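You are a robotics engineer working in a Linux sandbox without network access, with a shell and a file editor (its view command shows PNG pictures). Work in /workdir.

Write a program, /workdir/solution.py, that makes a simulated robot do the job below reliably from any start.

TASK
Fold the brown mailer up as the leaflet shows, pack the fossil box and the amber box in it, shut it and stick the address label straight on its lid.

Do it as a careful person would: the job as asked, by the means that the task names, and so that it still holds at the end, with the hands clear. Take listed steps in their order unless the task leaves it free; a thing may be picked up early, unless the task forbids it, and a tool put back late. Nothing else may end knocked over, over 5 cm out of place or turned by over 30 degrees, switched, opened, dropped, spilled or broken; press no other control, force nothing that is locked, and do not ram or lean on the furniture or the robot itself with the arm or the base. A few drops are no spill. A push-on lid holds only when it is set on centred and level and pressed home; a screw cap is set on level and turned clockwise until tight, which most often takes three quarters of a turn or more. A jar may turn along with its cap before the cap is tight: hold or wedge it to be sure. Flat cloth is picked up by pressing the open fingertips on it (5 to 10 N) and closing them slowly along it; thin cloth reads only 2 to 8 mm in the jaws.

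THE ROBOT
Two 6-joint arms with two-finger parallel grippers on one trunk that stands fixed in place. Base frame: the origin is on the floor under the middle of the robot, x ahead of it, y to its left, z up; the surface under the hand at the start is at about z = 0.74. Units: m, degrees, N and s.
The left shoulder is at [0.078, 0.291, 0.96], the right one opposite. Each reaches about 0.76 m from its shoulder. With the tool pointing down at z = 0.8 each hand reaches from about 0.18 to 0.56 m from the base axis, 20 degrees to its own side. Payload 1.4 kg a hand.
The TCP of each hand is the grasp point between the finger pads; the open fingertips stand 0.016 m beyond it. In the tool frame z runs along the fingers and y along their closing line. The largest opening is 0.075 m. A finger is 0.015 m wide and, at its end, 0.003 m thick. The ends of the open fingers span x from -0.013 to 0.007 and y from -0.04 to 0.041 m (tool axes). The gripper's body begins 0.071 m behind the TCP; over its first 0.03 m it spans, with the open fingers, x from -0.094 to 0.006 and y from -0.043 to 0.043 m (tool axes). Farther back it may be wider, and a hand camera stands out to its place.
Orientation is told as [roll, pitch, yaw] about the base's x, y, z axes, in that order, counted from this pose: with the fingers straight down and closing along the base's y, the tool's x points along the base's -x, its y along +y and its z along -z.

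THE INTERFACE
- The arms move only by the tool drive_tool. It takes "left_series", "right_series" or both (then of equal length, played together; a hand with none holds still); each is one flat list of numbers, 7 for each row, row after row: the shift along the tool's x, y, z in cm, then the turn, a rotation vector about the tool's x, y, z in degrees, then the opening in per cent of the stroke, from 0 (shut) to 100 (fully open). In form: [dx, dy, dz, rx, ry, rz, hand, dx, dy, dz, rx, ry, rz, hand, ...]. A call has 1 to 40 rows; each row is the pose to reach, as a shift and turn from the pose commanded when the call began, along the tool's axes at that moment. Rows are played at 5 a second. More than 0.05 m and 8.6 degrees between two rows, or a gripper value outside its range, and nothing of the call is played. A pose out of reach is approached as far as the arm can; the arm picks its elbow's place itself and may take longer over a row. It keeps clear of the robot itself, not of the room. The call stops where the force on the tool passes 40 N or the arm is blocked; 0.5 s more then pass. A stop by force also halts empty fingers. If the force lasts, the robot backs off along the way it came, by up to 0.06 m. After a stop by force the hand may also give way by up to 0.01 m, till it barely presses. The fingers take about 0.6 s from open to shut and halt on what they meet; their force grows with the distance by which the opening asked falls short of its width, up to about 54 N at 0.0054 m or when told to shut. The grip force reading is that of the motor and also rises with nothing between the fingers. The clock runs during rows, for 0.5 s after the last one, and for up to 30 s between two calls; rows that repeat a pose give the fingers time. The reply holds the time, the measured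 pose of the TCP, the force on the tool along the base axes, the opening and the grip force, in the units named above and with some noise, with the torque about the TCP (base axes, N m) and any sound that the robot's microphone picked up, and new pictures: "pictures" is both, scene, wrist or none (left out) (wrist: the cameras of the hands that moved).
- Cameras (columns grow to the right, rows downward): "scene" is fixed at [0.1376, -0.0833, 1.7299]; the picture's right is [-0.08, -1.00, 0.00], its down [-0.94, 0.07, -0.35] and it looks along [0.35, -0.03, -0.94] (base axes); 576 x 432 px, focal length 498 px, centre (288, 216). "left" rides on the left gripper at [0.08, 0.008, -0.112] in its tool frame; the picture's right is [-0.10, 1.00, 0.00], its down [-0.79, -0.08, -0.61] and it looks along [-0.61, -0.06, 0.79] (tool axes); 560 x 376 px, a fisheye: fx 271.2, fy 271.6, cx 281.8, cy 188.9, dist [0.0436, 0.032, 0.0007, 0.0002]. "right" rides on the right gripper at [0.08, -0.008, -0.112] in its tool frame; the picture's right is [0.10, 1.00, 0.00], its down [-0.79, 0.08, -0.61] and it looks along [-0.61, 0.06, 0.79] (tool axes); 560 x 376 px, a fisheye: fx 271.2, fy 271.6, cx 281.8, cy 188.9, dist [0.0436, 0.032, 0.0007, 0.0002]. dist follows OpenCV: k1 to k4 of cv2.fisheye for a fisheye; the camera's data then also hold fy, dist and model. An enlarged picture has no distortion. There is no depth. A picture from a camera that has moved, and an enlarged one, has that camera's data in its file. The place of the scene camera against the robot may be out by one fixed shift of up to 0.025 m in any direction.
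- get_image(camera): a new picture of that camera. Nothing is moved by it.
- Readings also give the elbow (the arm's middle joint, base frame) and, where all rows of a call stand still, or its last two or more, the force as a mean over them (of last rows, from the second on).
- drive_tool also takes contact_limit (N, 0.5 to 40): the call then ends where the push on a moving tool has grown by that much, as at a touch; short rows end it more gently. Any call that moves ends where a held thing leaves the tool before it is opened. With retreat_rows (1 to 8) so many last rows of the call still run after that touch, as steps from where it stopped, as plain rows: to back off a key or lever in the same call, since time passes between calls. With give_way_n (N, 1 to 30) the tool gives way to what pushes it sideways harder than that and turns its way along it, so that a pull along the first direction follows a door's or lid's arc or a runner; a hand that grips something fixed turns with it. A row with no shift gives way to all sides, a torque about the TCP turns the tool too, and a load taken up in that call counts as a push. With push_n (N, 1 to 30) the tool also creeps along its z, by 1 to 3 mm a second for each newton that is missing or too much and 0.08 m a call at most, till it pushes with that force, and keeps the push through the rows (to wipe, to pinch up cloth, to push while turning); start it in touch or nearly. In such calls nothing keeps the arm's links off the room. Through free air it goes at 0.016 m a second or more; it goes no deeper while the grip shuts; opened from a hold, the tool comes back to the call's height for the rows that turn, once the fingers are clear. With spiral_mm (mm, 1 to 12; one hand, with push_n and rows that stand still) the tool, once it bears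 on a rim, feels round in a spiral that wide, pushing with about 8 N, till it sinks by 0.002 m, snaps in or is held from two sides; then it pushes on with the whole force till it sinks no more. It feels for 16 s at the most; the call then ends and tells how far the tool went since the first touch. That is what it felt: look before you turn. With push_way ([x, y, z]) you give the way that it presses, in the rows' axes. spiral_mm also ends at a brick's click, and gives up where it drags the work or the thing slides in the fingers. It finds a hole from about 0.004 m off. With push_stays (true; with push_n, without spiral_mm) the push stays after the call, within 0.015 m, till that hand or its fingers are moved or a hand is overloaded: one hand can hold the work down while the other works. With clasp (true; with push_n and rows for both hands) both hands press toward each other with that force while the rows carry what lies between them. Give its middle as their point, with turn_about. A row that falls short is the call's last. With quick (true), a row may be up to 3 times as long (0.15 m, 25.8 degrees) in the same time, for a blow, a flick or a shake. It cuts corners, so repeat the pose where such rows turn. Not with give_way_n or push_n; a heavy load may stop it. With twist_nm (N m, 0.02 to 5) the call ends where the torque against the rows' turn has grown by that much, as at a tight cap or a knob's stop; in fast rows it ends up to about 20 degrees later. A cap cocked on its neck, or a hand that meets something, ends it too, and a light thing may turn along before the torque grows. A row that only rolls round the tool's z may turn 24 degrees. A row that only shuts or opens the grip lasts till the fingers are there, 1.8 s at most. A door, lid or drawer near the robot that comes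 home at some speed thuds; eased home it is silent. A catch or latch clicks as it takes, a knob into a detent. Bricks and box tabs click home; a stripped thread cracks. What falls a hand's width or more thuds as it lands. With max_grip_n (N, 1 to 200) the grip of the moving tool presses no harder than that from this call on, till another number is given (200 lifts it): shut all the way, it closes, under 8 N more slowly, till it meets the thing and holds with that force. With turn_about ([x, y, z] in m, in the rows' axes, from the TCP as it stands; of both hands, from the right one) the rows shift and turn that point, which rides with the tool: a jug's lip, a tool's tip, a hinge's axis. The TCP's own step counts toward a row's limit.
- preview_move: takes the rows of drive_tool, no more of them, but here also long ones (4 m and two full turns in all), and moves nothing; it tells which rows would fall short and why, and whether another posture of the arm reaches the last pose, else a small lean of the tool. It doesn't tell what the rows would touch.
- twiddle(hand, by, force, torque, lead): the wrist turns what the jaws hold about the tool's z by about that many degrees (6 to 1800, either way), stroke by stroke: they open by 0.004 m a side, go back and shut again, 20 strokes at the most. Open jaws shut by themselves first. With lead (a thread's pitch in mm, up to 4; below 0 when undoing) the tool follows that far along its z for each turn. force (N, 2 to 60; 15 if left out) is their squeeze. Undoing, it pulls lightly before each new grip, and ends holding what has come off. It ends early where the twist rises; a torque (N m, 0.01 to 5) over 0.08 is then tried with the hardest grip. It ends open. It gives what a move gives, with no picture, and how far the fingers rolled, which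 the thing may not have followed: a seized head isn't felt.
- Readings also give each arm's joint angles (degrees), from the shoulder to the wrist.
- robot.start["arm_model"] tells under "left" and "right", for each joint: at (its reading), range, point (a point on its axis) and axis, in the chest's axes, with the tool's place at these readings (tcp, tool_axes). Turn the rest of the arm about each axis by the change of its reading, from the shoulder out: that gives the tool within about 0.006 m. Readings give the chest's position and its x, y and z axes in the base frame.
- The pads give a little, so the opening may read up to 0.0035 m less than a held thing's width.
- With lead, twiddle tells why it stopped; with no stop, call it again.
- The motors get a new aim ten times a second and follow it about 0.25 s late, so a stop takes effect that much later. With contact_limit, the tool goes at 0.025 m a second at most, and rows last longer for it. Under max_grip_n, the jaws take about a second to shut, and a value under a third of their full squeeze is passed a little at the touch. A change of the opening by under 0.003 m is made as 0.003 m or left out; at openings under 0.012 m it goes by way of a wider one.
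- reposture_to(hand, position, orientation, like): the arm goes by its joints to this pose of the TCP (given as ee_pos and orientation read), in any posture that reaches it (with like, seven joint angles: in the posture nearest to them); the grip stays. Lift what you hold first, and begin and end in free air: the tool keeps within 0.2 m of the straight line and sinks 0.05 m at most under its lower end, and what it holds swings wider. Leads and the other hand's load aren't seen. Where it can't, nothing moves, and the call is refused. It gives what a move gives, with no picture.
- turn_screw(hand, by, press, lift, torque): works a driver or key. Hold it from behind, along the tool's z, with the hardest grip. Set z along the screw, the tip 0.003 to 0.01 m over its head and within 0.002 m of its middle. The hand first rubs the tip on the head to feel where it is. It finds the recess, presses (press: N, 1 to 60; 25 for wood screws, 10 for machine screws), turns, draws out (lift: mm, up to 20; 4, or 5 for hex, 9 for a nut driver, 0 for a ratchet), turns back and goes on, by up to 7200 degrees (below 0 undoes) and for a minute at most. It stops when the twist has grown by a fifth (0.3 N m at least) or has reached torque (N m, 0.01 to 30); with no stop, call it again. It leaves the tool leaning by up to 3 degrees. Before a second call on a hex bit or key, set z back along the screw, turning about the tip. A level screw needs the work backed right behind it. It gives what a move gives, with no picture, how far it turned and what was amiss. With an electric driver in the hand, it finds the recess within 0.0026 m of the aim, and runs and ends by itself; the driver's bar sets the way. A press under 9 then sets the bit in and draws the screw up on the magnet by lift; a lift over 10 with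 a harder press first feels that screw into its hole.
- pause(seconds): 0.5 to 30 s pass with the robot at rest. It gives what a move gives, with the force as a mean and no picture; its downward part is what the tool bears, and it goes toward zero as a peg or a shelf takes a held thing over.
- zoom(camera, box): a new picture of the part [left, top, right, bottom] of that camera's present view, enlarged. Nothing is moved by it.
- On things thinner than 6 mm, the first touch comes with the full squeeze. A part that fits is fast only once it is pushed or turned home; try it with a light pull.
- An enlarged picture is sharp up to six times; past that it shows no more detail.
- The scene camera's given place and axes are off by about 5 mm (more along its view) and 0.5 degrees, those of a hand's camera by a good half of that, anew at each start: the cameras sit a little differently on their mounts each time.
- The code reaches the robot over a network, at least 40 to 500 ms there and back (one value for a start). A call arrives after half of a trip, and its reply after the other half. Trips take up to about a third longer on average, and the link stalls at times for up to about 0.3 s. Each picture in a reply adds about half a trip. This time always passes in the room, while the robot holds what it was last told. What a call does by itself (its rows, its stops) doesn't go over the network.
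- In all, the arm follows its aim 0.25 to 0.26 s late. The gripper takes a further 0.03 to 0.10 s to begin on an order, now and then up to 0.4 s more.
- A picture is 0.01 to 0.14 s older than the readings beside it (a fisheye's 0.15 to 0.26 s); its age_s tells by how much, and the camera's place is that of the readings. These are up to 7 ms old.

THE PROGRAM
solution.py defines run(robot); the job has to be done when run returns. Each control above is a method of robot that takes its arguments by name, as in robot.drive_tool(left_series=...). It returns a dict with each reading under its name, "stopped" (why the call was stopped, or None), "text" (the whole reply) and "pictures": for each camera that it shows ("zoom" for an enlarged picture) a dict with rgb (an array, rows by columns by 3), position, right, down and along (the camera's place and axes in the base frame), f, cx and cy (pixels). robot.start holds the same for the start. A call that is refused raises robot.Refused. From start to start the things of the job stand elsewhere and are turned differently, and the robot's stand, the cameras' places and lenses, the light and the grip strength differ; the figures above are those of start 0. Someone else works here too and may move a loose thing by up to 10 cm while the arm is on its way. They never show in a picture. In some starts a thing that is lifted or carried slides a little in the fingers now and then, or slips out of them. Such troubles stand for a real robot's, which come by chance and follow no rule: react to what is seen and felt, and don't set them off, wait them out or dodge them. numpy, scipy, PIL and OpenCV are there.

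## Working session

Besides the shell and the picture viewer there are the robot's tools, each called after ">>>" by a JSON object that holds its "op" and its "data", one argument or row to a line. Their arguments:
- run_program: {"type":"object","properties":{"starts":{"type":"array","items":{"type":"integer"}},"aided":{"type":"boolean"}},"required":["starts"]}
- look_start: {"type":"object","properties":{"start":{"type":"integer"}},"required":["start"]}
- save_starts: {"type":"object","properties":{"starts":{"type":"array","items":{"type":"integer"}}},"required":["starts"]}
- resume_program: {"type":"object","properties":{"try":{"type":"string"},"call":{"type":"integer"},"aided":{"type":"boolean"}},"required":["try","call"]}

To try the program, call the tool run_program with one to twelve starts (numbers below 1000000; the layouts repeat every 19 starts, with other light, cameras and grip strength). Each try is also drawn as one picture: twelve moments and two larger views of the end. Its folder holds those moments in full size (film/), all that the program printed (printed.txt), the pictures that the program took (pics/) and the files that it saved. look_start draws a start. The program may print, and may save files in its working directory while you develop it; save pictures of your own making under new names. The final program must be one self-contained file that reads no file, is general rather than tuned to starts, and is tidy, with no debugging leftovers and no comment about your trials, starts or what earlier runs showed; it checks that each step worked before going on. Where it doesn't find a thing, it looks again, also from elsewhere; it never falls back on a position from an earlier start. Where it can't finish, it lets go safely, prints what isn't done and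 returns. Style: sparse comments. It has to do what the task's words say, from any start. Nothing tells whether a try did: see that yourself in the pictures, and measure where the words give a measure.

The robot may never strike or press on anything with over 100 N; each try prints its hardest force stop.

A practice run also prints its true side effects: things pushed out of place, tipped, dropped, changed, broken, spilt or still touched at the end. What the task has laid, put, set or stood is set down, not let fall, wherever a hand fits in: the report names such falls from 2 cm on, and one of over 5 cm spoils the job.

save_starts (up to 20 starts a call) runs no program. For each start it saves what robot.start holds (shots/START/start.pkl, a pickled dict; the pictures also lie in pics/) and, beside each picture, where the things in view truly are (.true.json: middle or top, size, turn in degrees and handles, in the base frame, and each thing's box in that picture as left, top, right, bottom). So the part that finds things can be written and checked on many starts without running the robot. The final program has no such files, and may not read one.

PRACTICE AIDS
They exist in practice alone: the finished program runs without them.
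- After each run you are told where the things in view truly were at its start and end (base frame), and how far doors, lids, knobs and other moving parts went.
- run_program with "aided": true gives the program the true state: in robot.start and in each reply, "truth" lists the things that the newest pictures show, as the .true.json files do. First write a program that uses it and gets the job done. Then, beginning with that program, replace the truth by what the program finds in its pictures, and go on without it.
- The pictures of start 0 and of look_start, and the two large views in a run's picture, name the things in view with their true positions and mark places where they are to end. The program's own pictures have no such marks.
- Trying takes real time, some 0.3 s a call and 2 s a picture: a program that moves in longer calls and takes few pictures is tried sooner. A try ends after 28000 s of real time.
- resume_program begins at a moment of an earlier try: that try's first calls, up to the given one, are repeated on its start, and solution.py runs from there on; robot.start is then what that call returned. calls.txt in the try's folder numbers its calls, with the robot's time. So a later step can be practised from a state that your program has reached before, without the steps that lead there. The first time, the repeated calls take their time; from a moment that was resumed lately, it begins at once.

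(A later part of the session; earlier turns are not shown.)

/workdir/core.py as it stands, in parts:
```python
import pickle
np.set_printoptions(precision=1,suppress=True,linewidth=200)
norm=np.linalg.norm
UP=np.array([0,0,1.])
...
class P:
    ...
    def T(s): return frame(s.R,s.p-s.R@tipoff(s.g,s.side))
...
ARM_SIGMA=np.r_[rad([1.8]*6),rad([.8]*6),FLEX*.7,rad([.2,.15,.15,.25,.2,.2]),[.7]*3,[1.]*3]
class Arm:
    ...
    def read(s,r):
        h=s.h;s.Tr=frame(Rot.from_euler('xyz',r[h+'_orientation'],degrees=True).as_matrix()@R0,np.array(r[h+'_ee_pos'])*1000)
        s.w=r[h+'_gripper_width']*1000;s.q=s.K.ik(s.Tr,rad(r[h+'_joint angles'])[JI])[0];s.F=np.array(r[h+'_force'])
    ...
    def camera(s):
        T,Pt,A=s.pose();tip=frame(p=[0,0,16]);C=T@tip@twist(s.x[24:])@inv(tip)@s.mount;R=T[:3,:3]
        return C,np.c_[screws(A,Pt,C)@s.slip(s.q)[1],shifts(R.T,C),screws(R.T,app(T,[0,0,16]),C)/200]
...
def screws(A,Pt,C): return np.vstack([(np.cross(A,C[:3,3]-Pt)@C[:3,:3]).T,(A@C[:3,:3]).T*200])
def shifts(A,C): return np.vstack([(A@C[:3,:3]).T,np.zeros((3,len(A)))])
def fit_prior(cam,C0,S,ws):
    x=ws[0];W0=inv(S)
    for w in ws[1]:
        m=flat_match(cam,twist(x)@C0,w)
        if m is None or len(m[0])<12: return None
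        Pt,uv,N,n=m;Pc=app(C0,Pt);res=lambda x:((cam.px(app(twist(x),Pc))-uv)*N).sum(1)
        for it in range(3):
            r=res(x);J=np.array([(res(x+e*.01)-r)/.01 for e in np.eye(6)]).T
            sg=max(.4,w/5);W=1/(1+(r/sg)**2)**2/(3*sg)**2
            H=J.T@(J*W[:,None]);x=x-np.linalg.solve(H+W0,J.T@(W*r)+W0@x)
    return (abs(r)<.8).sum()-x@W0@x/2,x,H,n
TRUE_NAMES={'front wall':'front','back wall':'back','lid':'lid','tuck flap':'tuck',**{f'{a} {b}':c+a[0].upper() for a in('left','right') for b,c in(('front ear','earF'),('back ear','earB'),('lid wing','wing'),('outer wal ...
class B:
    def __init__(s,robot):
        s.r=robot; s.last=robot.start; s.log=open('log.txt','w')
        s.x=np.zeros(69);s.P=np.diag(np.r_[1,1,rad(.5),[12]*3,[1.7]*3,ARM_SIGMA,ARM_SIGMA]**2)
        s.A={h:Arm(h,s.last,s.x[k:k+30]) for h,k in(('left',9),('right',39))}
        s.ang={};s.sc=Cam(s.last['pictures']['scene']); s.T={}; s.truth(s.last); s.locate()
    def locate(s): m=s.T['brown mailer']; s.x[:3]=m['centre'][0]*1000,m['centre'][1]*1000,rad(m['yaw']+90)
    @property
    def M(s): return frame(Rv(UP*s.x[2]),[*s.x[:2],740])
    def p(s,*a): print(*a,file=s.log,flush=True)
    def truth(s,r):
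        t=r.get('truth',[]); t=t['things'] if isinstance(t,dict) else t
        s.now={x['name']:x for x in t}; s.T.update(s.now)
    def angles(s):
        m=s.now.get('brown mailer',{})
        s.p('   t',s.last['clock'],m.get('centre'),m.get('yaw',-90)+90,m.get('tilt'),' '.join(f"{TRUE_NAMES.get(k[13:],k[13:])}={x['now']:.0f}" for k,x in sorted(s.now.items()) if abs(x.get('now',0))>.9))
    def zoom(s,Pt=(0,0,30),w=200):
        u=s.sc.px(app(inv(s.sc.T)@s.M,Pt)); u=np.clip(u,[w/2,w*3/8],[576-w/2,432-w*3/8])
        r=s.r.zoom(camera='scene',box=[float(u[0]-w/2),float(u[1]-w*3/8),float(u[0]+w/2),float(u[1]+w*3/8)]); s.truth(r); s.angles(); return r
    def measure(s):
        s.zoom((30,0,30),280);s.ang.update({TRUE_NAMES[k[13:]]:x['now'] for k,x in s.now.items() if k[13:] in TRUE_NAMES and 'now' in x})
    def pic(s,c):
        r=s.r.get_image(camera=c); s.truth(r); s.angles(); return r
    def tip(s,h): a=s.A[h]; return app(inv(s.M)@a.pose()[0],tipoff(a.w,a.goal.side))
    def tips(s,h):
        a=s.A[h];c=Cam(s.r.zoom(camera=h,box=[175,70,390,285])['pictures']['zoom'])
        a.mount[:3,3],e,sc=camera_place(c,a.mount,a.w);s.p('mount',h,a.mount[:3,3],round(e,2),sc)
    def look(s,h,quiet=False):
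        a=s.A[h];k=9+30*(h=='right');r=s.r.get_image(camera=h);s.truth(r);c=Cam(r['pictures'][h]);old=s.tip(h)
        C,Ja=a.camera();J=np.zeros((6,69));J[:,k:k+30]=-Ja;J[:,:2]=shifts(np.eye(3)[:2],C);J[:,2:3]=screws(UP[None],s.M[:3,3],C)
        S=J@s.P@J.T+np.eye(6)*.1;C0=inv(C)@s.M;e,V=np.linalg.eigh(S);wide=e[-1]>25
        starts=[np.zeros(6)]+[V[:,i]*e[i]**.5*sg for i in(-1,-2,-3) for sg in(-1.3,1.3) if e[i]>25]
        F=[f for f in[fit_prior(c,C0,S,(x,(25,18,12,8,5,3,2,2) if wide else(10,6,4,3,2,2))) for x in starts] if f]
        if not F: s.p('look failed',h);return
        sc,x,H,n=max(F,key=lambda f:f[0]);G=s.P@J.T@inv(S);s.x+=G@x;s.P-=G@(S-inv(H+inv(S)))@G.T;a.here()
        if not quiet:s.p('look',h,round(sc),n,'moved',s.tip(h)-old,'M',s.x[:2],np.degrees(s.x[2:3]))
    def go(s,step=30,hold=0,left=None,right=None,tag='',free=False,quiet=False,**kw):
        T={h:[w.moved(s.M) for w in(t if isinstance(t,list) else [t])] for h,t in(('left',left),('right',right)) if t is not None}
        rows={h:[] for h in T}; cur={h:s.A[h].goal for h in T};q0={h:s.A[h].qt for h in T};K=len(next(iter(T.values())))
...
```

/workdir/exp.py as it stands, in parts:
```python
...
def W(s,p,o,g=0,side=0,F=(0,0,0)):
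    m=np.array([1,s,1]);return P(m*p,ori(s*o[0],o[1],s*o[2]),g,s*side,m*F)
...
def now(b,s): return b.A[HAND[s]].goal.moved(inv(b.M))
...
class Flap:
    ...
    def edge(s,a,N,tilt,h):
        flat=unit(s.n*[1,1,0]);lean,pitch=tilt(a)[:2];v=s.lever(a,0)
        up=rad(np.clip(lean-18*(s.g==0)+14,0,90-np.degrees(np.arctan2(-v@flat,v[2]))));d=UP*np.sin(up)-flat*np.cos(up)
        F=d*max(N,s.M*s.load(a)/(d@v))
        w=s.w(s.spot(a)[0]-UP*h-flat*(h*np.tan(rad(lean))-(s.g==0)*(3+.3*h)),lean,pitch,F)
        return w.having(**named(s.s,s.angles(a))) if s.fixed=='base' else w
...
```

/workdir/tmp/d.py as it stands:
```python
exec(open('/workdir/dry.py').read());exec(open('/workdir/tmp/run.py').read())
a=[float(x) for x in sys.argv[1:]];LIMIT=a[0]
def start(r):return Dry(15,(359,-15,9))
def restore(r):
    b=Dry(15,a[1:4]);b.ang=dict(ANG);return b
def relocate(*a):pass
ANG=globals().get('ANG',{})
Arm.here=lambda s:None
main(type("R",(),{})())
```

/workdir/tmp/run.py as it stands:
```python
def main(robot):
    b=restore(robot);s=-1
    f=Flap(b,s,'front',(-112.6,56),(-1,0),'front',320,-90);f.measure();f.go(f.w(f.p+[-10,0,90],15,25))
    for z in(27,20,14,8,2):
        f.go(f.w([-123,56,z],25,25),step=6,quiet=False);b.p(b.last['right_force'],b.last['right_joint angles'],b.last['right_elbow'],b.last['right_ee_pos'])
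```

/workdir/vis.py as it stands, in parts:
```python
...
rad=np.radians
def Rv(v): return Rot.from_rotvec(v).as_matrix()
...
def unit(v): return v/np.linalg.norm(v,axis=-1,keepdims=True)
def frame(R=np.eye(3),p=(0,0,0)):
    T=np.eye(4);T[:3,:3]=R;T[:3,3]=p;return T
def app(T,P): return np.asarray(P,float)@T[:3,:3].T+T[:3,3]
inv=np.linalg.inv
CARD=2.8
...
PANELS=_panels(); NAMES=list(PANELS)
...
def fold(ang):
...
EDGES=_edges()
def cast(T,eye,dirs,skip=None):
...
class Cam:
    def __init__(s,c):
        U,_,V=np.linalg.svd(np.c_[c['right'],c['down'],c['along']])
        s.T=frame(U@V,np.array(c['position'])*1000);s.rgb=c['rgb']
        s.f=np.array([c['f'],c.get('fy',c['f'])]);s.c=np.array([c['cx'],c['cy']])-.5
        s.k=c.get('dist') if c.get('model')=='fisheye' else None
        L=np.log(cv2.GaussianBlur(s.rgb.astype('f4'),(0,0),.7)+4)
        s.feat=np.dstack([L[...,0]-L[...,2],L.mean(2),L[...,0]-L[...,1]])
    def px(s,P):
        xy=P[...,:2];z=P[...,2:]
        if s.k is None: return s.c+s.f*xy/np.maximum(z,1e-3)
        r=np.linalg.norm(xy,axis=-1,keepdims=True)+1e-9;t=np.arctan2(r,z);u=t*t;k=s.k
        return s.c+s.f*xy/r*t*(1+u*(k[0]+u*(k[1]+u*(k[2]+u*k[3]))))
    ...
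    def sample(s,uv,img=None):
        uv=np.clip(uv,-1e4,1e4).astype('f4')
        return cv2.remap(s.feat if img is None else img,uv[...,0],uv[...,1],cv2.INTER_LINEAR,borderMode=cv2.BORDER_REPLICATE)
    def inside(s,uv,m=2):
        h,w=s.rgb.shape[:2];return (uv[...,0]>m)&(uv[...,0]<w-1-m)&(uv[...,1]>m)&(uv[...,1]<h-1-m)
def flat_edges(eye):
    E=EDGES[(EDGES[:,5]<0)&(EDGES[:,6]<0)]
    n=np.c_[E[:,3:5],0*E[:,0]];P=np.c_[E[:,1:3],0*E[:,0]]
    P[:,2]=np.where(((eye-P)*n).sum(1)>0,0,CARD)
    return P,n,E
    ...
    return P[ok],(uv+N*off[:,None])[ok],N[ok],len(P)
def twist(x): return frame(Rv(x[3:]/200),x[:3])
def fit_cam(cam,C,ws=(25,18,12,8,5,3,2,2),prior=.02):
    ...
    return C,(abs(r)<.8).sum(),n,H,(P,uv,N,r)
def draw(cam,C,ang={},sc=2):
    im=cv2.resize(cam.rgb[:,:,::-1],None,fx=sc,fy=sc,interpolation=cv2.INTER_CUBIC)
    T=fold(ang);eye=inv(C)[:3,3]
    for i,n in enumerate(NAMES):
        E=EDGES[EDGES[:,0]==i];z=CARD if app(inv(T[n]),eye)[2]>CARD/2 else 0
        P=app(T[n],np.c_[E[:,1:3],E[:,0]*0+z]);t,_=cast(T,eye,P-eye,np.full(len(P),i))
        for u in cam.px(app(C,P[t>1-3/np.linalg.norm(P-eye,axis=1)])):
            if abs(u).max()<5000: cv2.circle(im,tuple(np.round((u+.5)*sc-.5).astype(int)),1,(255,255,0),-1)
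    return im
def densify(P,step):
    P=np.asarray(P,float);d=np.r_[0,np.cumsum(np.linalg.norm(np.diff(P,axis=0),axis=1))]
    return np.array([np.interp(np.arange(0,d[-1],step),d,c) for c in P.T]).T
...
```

```bash
cd /workdir
cp vis.py tmp/vis_old.py; cp core.py tmp/core_old.py
python3 - <<'E'
s=open('vis.py').read()
i=s.index('def flat_edges(');j=s.index('def twist(')
k=s.index('def draw(');l=s.index('def densify(')
new='''def twist(x): return frame(Rv(x[3:6]/200),x[:3])
def dot(a,b): return (a*b).sum(-1,keepdims=True)
HINGES=NAMES[1:]
PARENT=[-1]+[NAMES.index(PANELS[n][0]) for n in HINGES]
def _line(i): return [i]+_line(PARENT[i]) if i>0 else []
OWNER=EDGES[:,0].astype(int)
CARRIED=np.array([[j in _line(i) for j in range(1,len(NAMES))] for i in OWNER])
CREASE=np.array([i if k>=0 and PARENT[i]==k else k if k>0 and PARENT[k]==i else 0 for i,k in EDGES[:,[0,5]].astype(int)])
class Outline:
    """The mailer's visible edges in one picture; y = camera twist (6) and crease angles."""
    def __init__(s,cam,C0,y,use=True):
        C=twist(y)@C0;eye=inv(C)[:3,3];T=fold(dict(zip(HINGES,y[6:])));TT=np.array([T[n] for n in NAMES]);A=TT[OWNER];up=A[:,:3,2]
        P=A[:,:3,0]*EDGES[:,1:2]+A[:,:3,1]*EDGES[:,2:3]+up*CARD/2+A[:,:3,3];n=A[:,:3,0]*EDGES[:,3:4]+A[:,:3,1]*EDGES[:,4:5]
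        view=unit(eye-P);facing=np.sign(dot(view,up));bend=np.clip(np.r_[0,y[6:]][CREASE],0,110)[:,None]
        hollow=(bend>20)&(facing>0);side=np.where((dot(view,n)>0)&~hollow,-facing,facing)
        P=P+CARD/2*(side*up-hollow*n*np.tan(rad(bend/2)));t=np.cross(n,up);out=np.cross(t,view)
        ok=use&(norm(out,axis=1)>.3)&cam.inside(cam.px(app(C,P)),6)&(app(C,P)[:,2]>20)&((CREASE==0)|(bend[:,0]>20))
        out=unit(out)*np.sign(dot(out,n+side*up*~hollow));i=np.flatnonzero(ok);dist=norm(P[i]-eye,axis=1)
        depth,who=cast(T,eye,np.stack([P[i],P[i]+out[i]*2.5])-eye,np.stack([OWNER[i],0*i-1]))
        level=(abs(dot(TT[who[1],:3,2],up[i]))[:,0]>.9)&((depth[1]-1)*dist<15)
        keep=(depth[0]>1-3/dist)&((who[1]<0)|~level);i=i[keep];s.on_card=who[1][keep]>=0;s.i=i;s.cam=cam
        Pc=app(C,P[i]);s.uv=cam.px(Pc);s.t=unit(cam.px(app(C,P[i]+t[i]*.5))-s.uv);s.n=s.t[:,::-1]*[1,-1]
        s.n*=np.sign(dot(cam.px(app(C,P[i]+out[i]*.5))-s.uv,s.n));s.P=P[i];s.Pc=Pc;s.C=C;s.T=T
    def jacobian(s):
        G=np.hstack([dot(s.cam.px(s.Pc+e*.01)-s.uv,s.n)/.01 for e in np.eye(3)]);cols=[]
        for name in HINGES:
            _,ax,at,_=PANELS[name];pivot=np.array([0,0,CARD/2]);pivot[ax]=at
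            axis=s.T[name][:3,1-ax]*np.sign(at)*(2*ax-1)*rad(1)
            cols.append(dot(G@s.C[:3,:3],np.cross(axis,s.P-app(s.T[name],pivot))))
        return np.hstack([G,np.cross(s.Pc,G)/200,np.hstack(cols)*CARRIED[s.i]])
    def match(s,w):
        """Offset of the best edge within w pixels, its strength, and what lies just inside the model's edge."""
        d=np.arange(-w-3,w+3.1,.5);line=s.uv[:,None]+s.n[:,None]*d[:,None]
        f=np.mean([s.cam.sample(line+s.t[:,None]*a) for a in(-2,0,2)],0);tint,light=f[...,0],f[...,1]
        card=abs(tint-s.cam.card)<.13;step=lambda v:(v[:,4:]-v[:,:-4])[:,4:-4]
        g=np.where(s.on_card[:,None],abs(step(light))*card[:,12:]/.1,step(tint)/.05)*card[:,:-12];d=d[6:-6]
        k=(np.minimum(g,1+g/4)*np.exp(-.5*(d/w)**2)).argmax(1);r=np.arange(len(k));m=np.clip(k,1,len(d)-2)
        a,b,c=g[r,m-1],g[r,m],g[r,m+1]
        return d[m]+.5*np.clip(.5*(a-c)/np.minimum(a-2*b+c,-1e-6),-1,1),b*(k==m),tint[:,0]-s.cam.card
    def score(s,w):
        if len(s.i)==0:return 0
        off,g,inner=s.match(w);hit=np.clip(2*g-.6,0,1)*np.exp(-.5*(off/w)**2)
        return (np.where(s.on_card,.6*hit-.2,1.4*hit-.4)*(inner>-.2)-(inner>.13)*.6).sum()
def refine(cam,C0,y,y0,W0,widths,use=True):
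    for w in widths:
        o=Outline(cam,C0,y,use)
        if len(o.i)<10:return y,0*W0,0
        off,g,_=o.match(w);J=o.jacobian()[g>.5];off=off[g>.5];dy=0*y;sg=max(.5,w/5)
        for _ in range(4):
            r=J@dy-off;W=1/(1+(r/sg)**2)**2/(3*sg)**2;H=J.T@(J*W[:,None])
            dy=dy-np.linalg.solve(H+W0,J.T@(W*r)+W0@(y+dy-y0))
        y=y+dy
    return y,H,int((abs(r)<1).sum())
def fit_mailer(cam,C0,y0,S):
    W0=inv(S);sd=np.sqrt(np.diag(S));cost=lambda y:(y-y0)@W0@(y-y0)/2
    o=Outline(cam,C0,y0)
    if len(o.i)<10:return y0,0*W0,0
    inner=cam.sample((o.uv-o.n*12)[None])[0,:,0];inner=inner[inner>.2]
    if len(inner)<10:return y0,0*W0,0
    cam.card=np.percentile(inner,35)
    firm=~(CARRIED&(sd[6:]>4)).any(1);J=o.jacobian()[:,:6];spread=np.median(np.sqrt(dot(J@S[:6,:6],J)))
    e,V=np.linalg.eigh(J.T@J/len(J)@S[:6,:6]) if 0 else np.linalg.eigh(S[:6,:6])
    starts=[y0]+[y0+np.r_[V[:,i]*e[i]**.5*k,0*sd[6:]] for i in(-1,-2,-3) for k in(-1.3,1.3) if spread>6]
    widths=[w for w in(36,25,17,11,7,4,3) if w<max(8,3.5*spread)]
    y=max((refine(cam,C0,y,y0,W0,widths,firm)[0] for y in starts),key=lambda y:Outline(cam,C0,y,firm).score(2)-cost(y))
    for j in np.flatnonzero(sd[6:]>4):
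        reach=abs(Outline(cam,C0,y).jacobian()[:,6+j]);step=np.clip(5/max(np.percentile(reach,97),.1),1,3)
        tries=[y+np.eye(len(y))[6+j]*(a-y[6+j]) for a in np.arange(max(-8,y0[6+j]-3*sd[6+j]),min(175,y0[6+j]+3*sd[6+j]),step)]
        y=max(tries,key=lambda y:Outline(cam,C0,y).score(4)-cost(y))
    return refine(cam,C0,y,y0,W0,(7,5,3,2,2))
def draw(cam,C0,y,sc=2):
    im=cv2.resize(cam.rgb[:,:,::-1],None,fx=sc,fy=sc,interpolation=cv2.INTER_CUBIC);o=Outline(cam,C0,y);off,g,_=o.match(2)
    for u,k,hit in zip(o.uv,o.on_card,(g>.5)&(abs(off)<1.5)):
        cv2.circle(im,tuple(np.round((u+.5)*sc-.5).astype(int)),2 if hit else 1,((255,255,0),(0,255,0))[int(k)] if hit else(0,0,255),-1)
    return im
'''
s=s[:i]+new+s[l:]
s=s.replace("inv=np.linalg.inv","inv=np.linalg.inv;norm=np.linalg.norm")
s=s.replace("e,V=np.linalg.eigh(J.T@J/len(J)@S[:6,:6]) if 0 else np.linalg.eigh(S[:6,:6])","e,V=np.linalg.eigh(S[:6,:6])")
open('vis.py','w').write(s)
c=open('core.py').read()
i=c.index('def fit_prior(');j=c.index('TRUE_NAMES=')
c=c[:i]+c[j:]
c=c.replace("s.x=np.zeros(69);s.P=np.diag(np.r_[1,1,rad(.5),[12]*3,[1.7]*3,ARM_SIGMA,ARM_SIGMA]**2)","s.x=np.zeros(85);s.P=np.diag(np.r_[1,1,rad(.5),[14]*3,[1.7]*3,ARM_SIGMA,ARM_SIGMA,[.3]*16]**2)")
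c=c.replace("        s.ang={};s.sc=","        s.sc=")
i=c.index('    def look(');j=c.index('    def go(')
c=c[:i]+'''    @property
    def ang(s): return dict(zip(HINGES,s.x[69:]))
    def expect(s,sd,**ang):
        for name,a in ang.items():k=69+HINGES.index(name);s.x[k]=a;s.P[k]=0;s.P[:,k]=0;s.P[k,k]=sd**2
    def fit(s,c,C,J,tag):
        J[:6,:2]=shifts(np.eye(3)[:2],C);J[:6,2:3]=screws(UP[None],s.M[:3,3],C);J[6:,69:]=np.eye(16)
        S=J@s.P@J.T+np.diag([.1]*6+[.25]*16);C0=inv(C)@s.M;y0=np.r_[np.zeros(6),s.x[69:]]
        y,H,n=fit_mailer(c,C0,y0,S)
        if DUMP:pickle.dump((c.raw,C0,y0,S,y,s.truths()),open(f'fit_{s.r.n:03d}.pkl','wb'))
        if n<15:s.p('look failed',tag);return
        G=s.P@J.T@inv(S);s.x+=G@(y-y0);s.P-=G@(S-inv(H+inv(S)))@G.T
        t=s.truths();m=s.now.get('brown mailer')
        s.p('look',tag,s.r.n,'n',n,'M',s.x[:2],np.degrees(s.x[2:3]),m and(m['centre'][:2],m['yaw']+90),' '.join(f"{k}={a:.0f}"+(f'({t[k]:.0f})' if k in t else '') for k,a in s.ang.items() if max(abs(a),abs(t.get(k,0)))>2.5))
    def truths(s): return {TRUE_NAMES[k[13:]]:x['now'] for k,x in s.now.items() if k[13:] in TRUE_NAMES and 'now' in x}
    def look(s,h,quiet=False):
        a=s.A[h];k=9+30*(h=='right');r=s.r.get_image(camera=h);s.truth(r);old=app(s.M,s.tip(h));old=s.tip(h)
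        C,Ja=a.camera();J=np.zeros((22,85));J[:6,k:k+30]=-Ja;s.fit(Cam(r['pictures'][h]),C,J,h)
        s.p('    moved',s.tip(h)-old)
    def survey(s,w=260):
        u=np.clip(s.sc.px(app(inv(s.sc.T@twist(s.x[3:9]))@s.M,(40,0,30))),[w/2,w*3/8],[576-w/2,432-w*3/8])
        r=s.r.zoom(camera='scene',box=[float(v) for v in(*(u-[w/2,w*3/8]),*(u+[w/2,w*3/8]))]);s.truth(r);c=Cam(r['pictures']['zoom'])
        fix=inv(c.T)@s.sc.T;C=s.sc.T@twist(s.x[3:9])@inv(fix);J=np.zeros((22,85))
        J[:6,3:9]=-np.hstack([shifts(s.sc.T[:3,:3].T,C),screws(s.sc.T[:3,:3].T,s.sc.T[:3,3],C)/200]);s.fit(c,C,J,'scene')
'''+c[j:]
c=c.replace("s.zoom((30,0,30),280);s.ang.update({TRUE_NAMES[k[13:]]:x['now'] for k,x in s.now.items() if k[13:] in TRUE_NAMES and 'now' in x})","s.survey()")
c=c.replace("import pickle\n","import pickle\nDUMP=True\n")
open('core.py','w').write(c)
v=open('vis.py').read().replace("s.rgb=c['rgb']","s.rgb=c['rgb'];s.raw=c");open('vis.py','w').write(v)
E
cat runs/041_start15/pics/$(ls runs/041_start15/pics | grep zoom.json | head -1); echo; cat runs/041_start15/pics/000_scene.json; ls runs/042_start15/pics | tr '\n' ' '
```

```text
{"position": [0.1048, -0.1368, 1.7373], "right": [0.0683, -0.9977, 0.0], "down": [-0.9358, -0.0641, -0.3465], "along": [0.3457, 0.0237, -0.938], "f": 1420.0, "cx": 421.1, "cy": 85.8, "age_s": 0.064}
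061_zoom.json 061_zoom.png 072_right.json 072_right.png 074_zoom.json 074_zoom.png 080_right.json 080_right.png 085_zoom.json 085_zoom.png 094_right.json 094_right.png 097_zoom.json 097_zoom.png 102_zoom.json 102_zoom.png 107_zoom.json 107_zoom.png 112_right.json 112_right.png 113_right.json 113_right.png 114_right.json 114_right.png 115_right.json 115_right.png 119_right.json 119_right.png 125_zoom.json 125_zoom.png cat: runs/041_start15/pics/000_scene.json: No such file or directory
```

```bash
cd /workdir && ls && wc -l *.py tmp/run.py tmp/d.py && cat mk.sh show.sh
```

```text
core.py
dev.py
dry.py
exp.py
kin.py
last.sh
lib0.py
lib1.py
lib2.py
lib3.py
log.txt
mk.sh
mont.py
pics
runs
shots
show.sh
solution.py
start0
tmp
vis.py
   170 core.py
    24 dev.py
    70 dry.py
   156 exp.py
    34 kin.py
    30 lib0.py
    94 lib1.py
    94 lib2.py
   106 lib3.py
    15 mont.py
   504 solution.py
   185 vis.py
     5 tmp/run.py
     9 tmp/d.py
  1496 total
# mk.sh [run number, checkpoint tag]
cat vis.py core.py exp.py dev.py tmp/run.py > solution.py
if [ -n "$1" ]; then echo "CK='$(base64 -w0 runs/$1_*/ck_$2.pkl)'" >> solution.py; grep "CHECKPOINT $2 " runs/$1_*/log.txt; fi
# show.sh pattern ncols scale nlast
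d=$(ls -d runs/* | tail -1); echo $d; cat $d/log.txt
python3 mont.py tmp/a.png ${2:-4} ${3:-.5} $(ls $d/pics/*$1.png | grep -v /000_ | tail -${4:-12})
```

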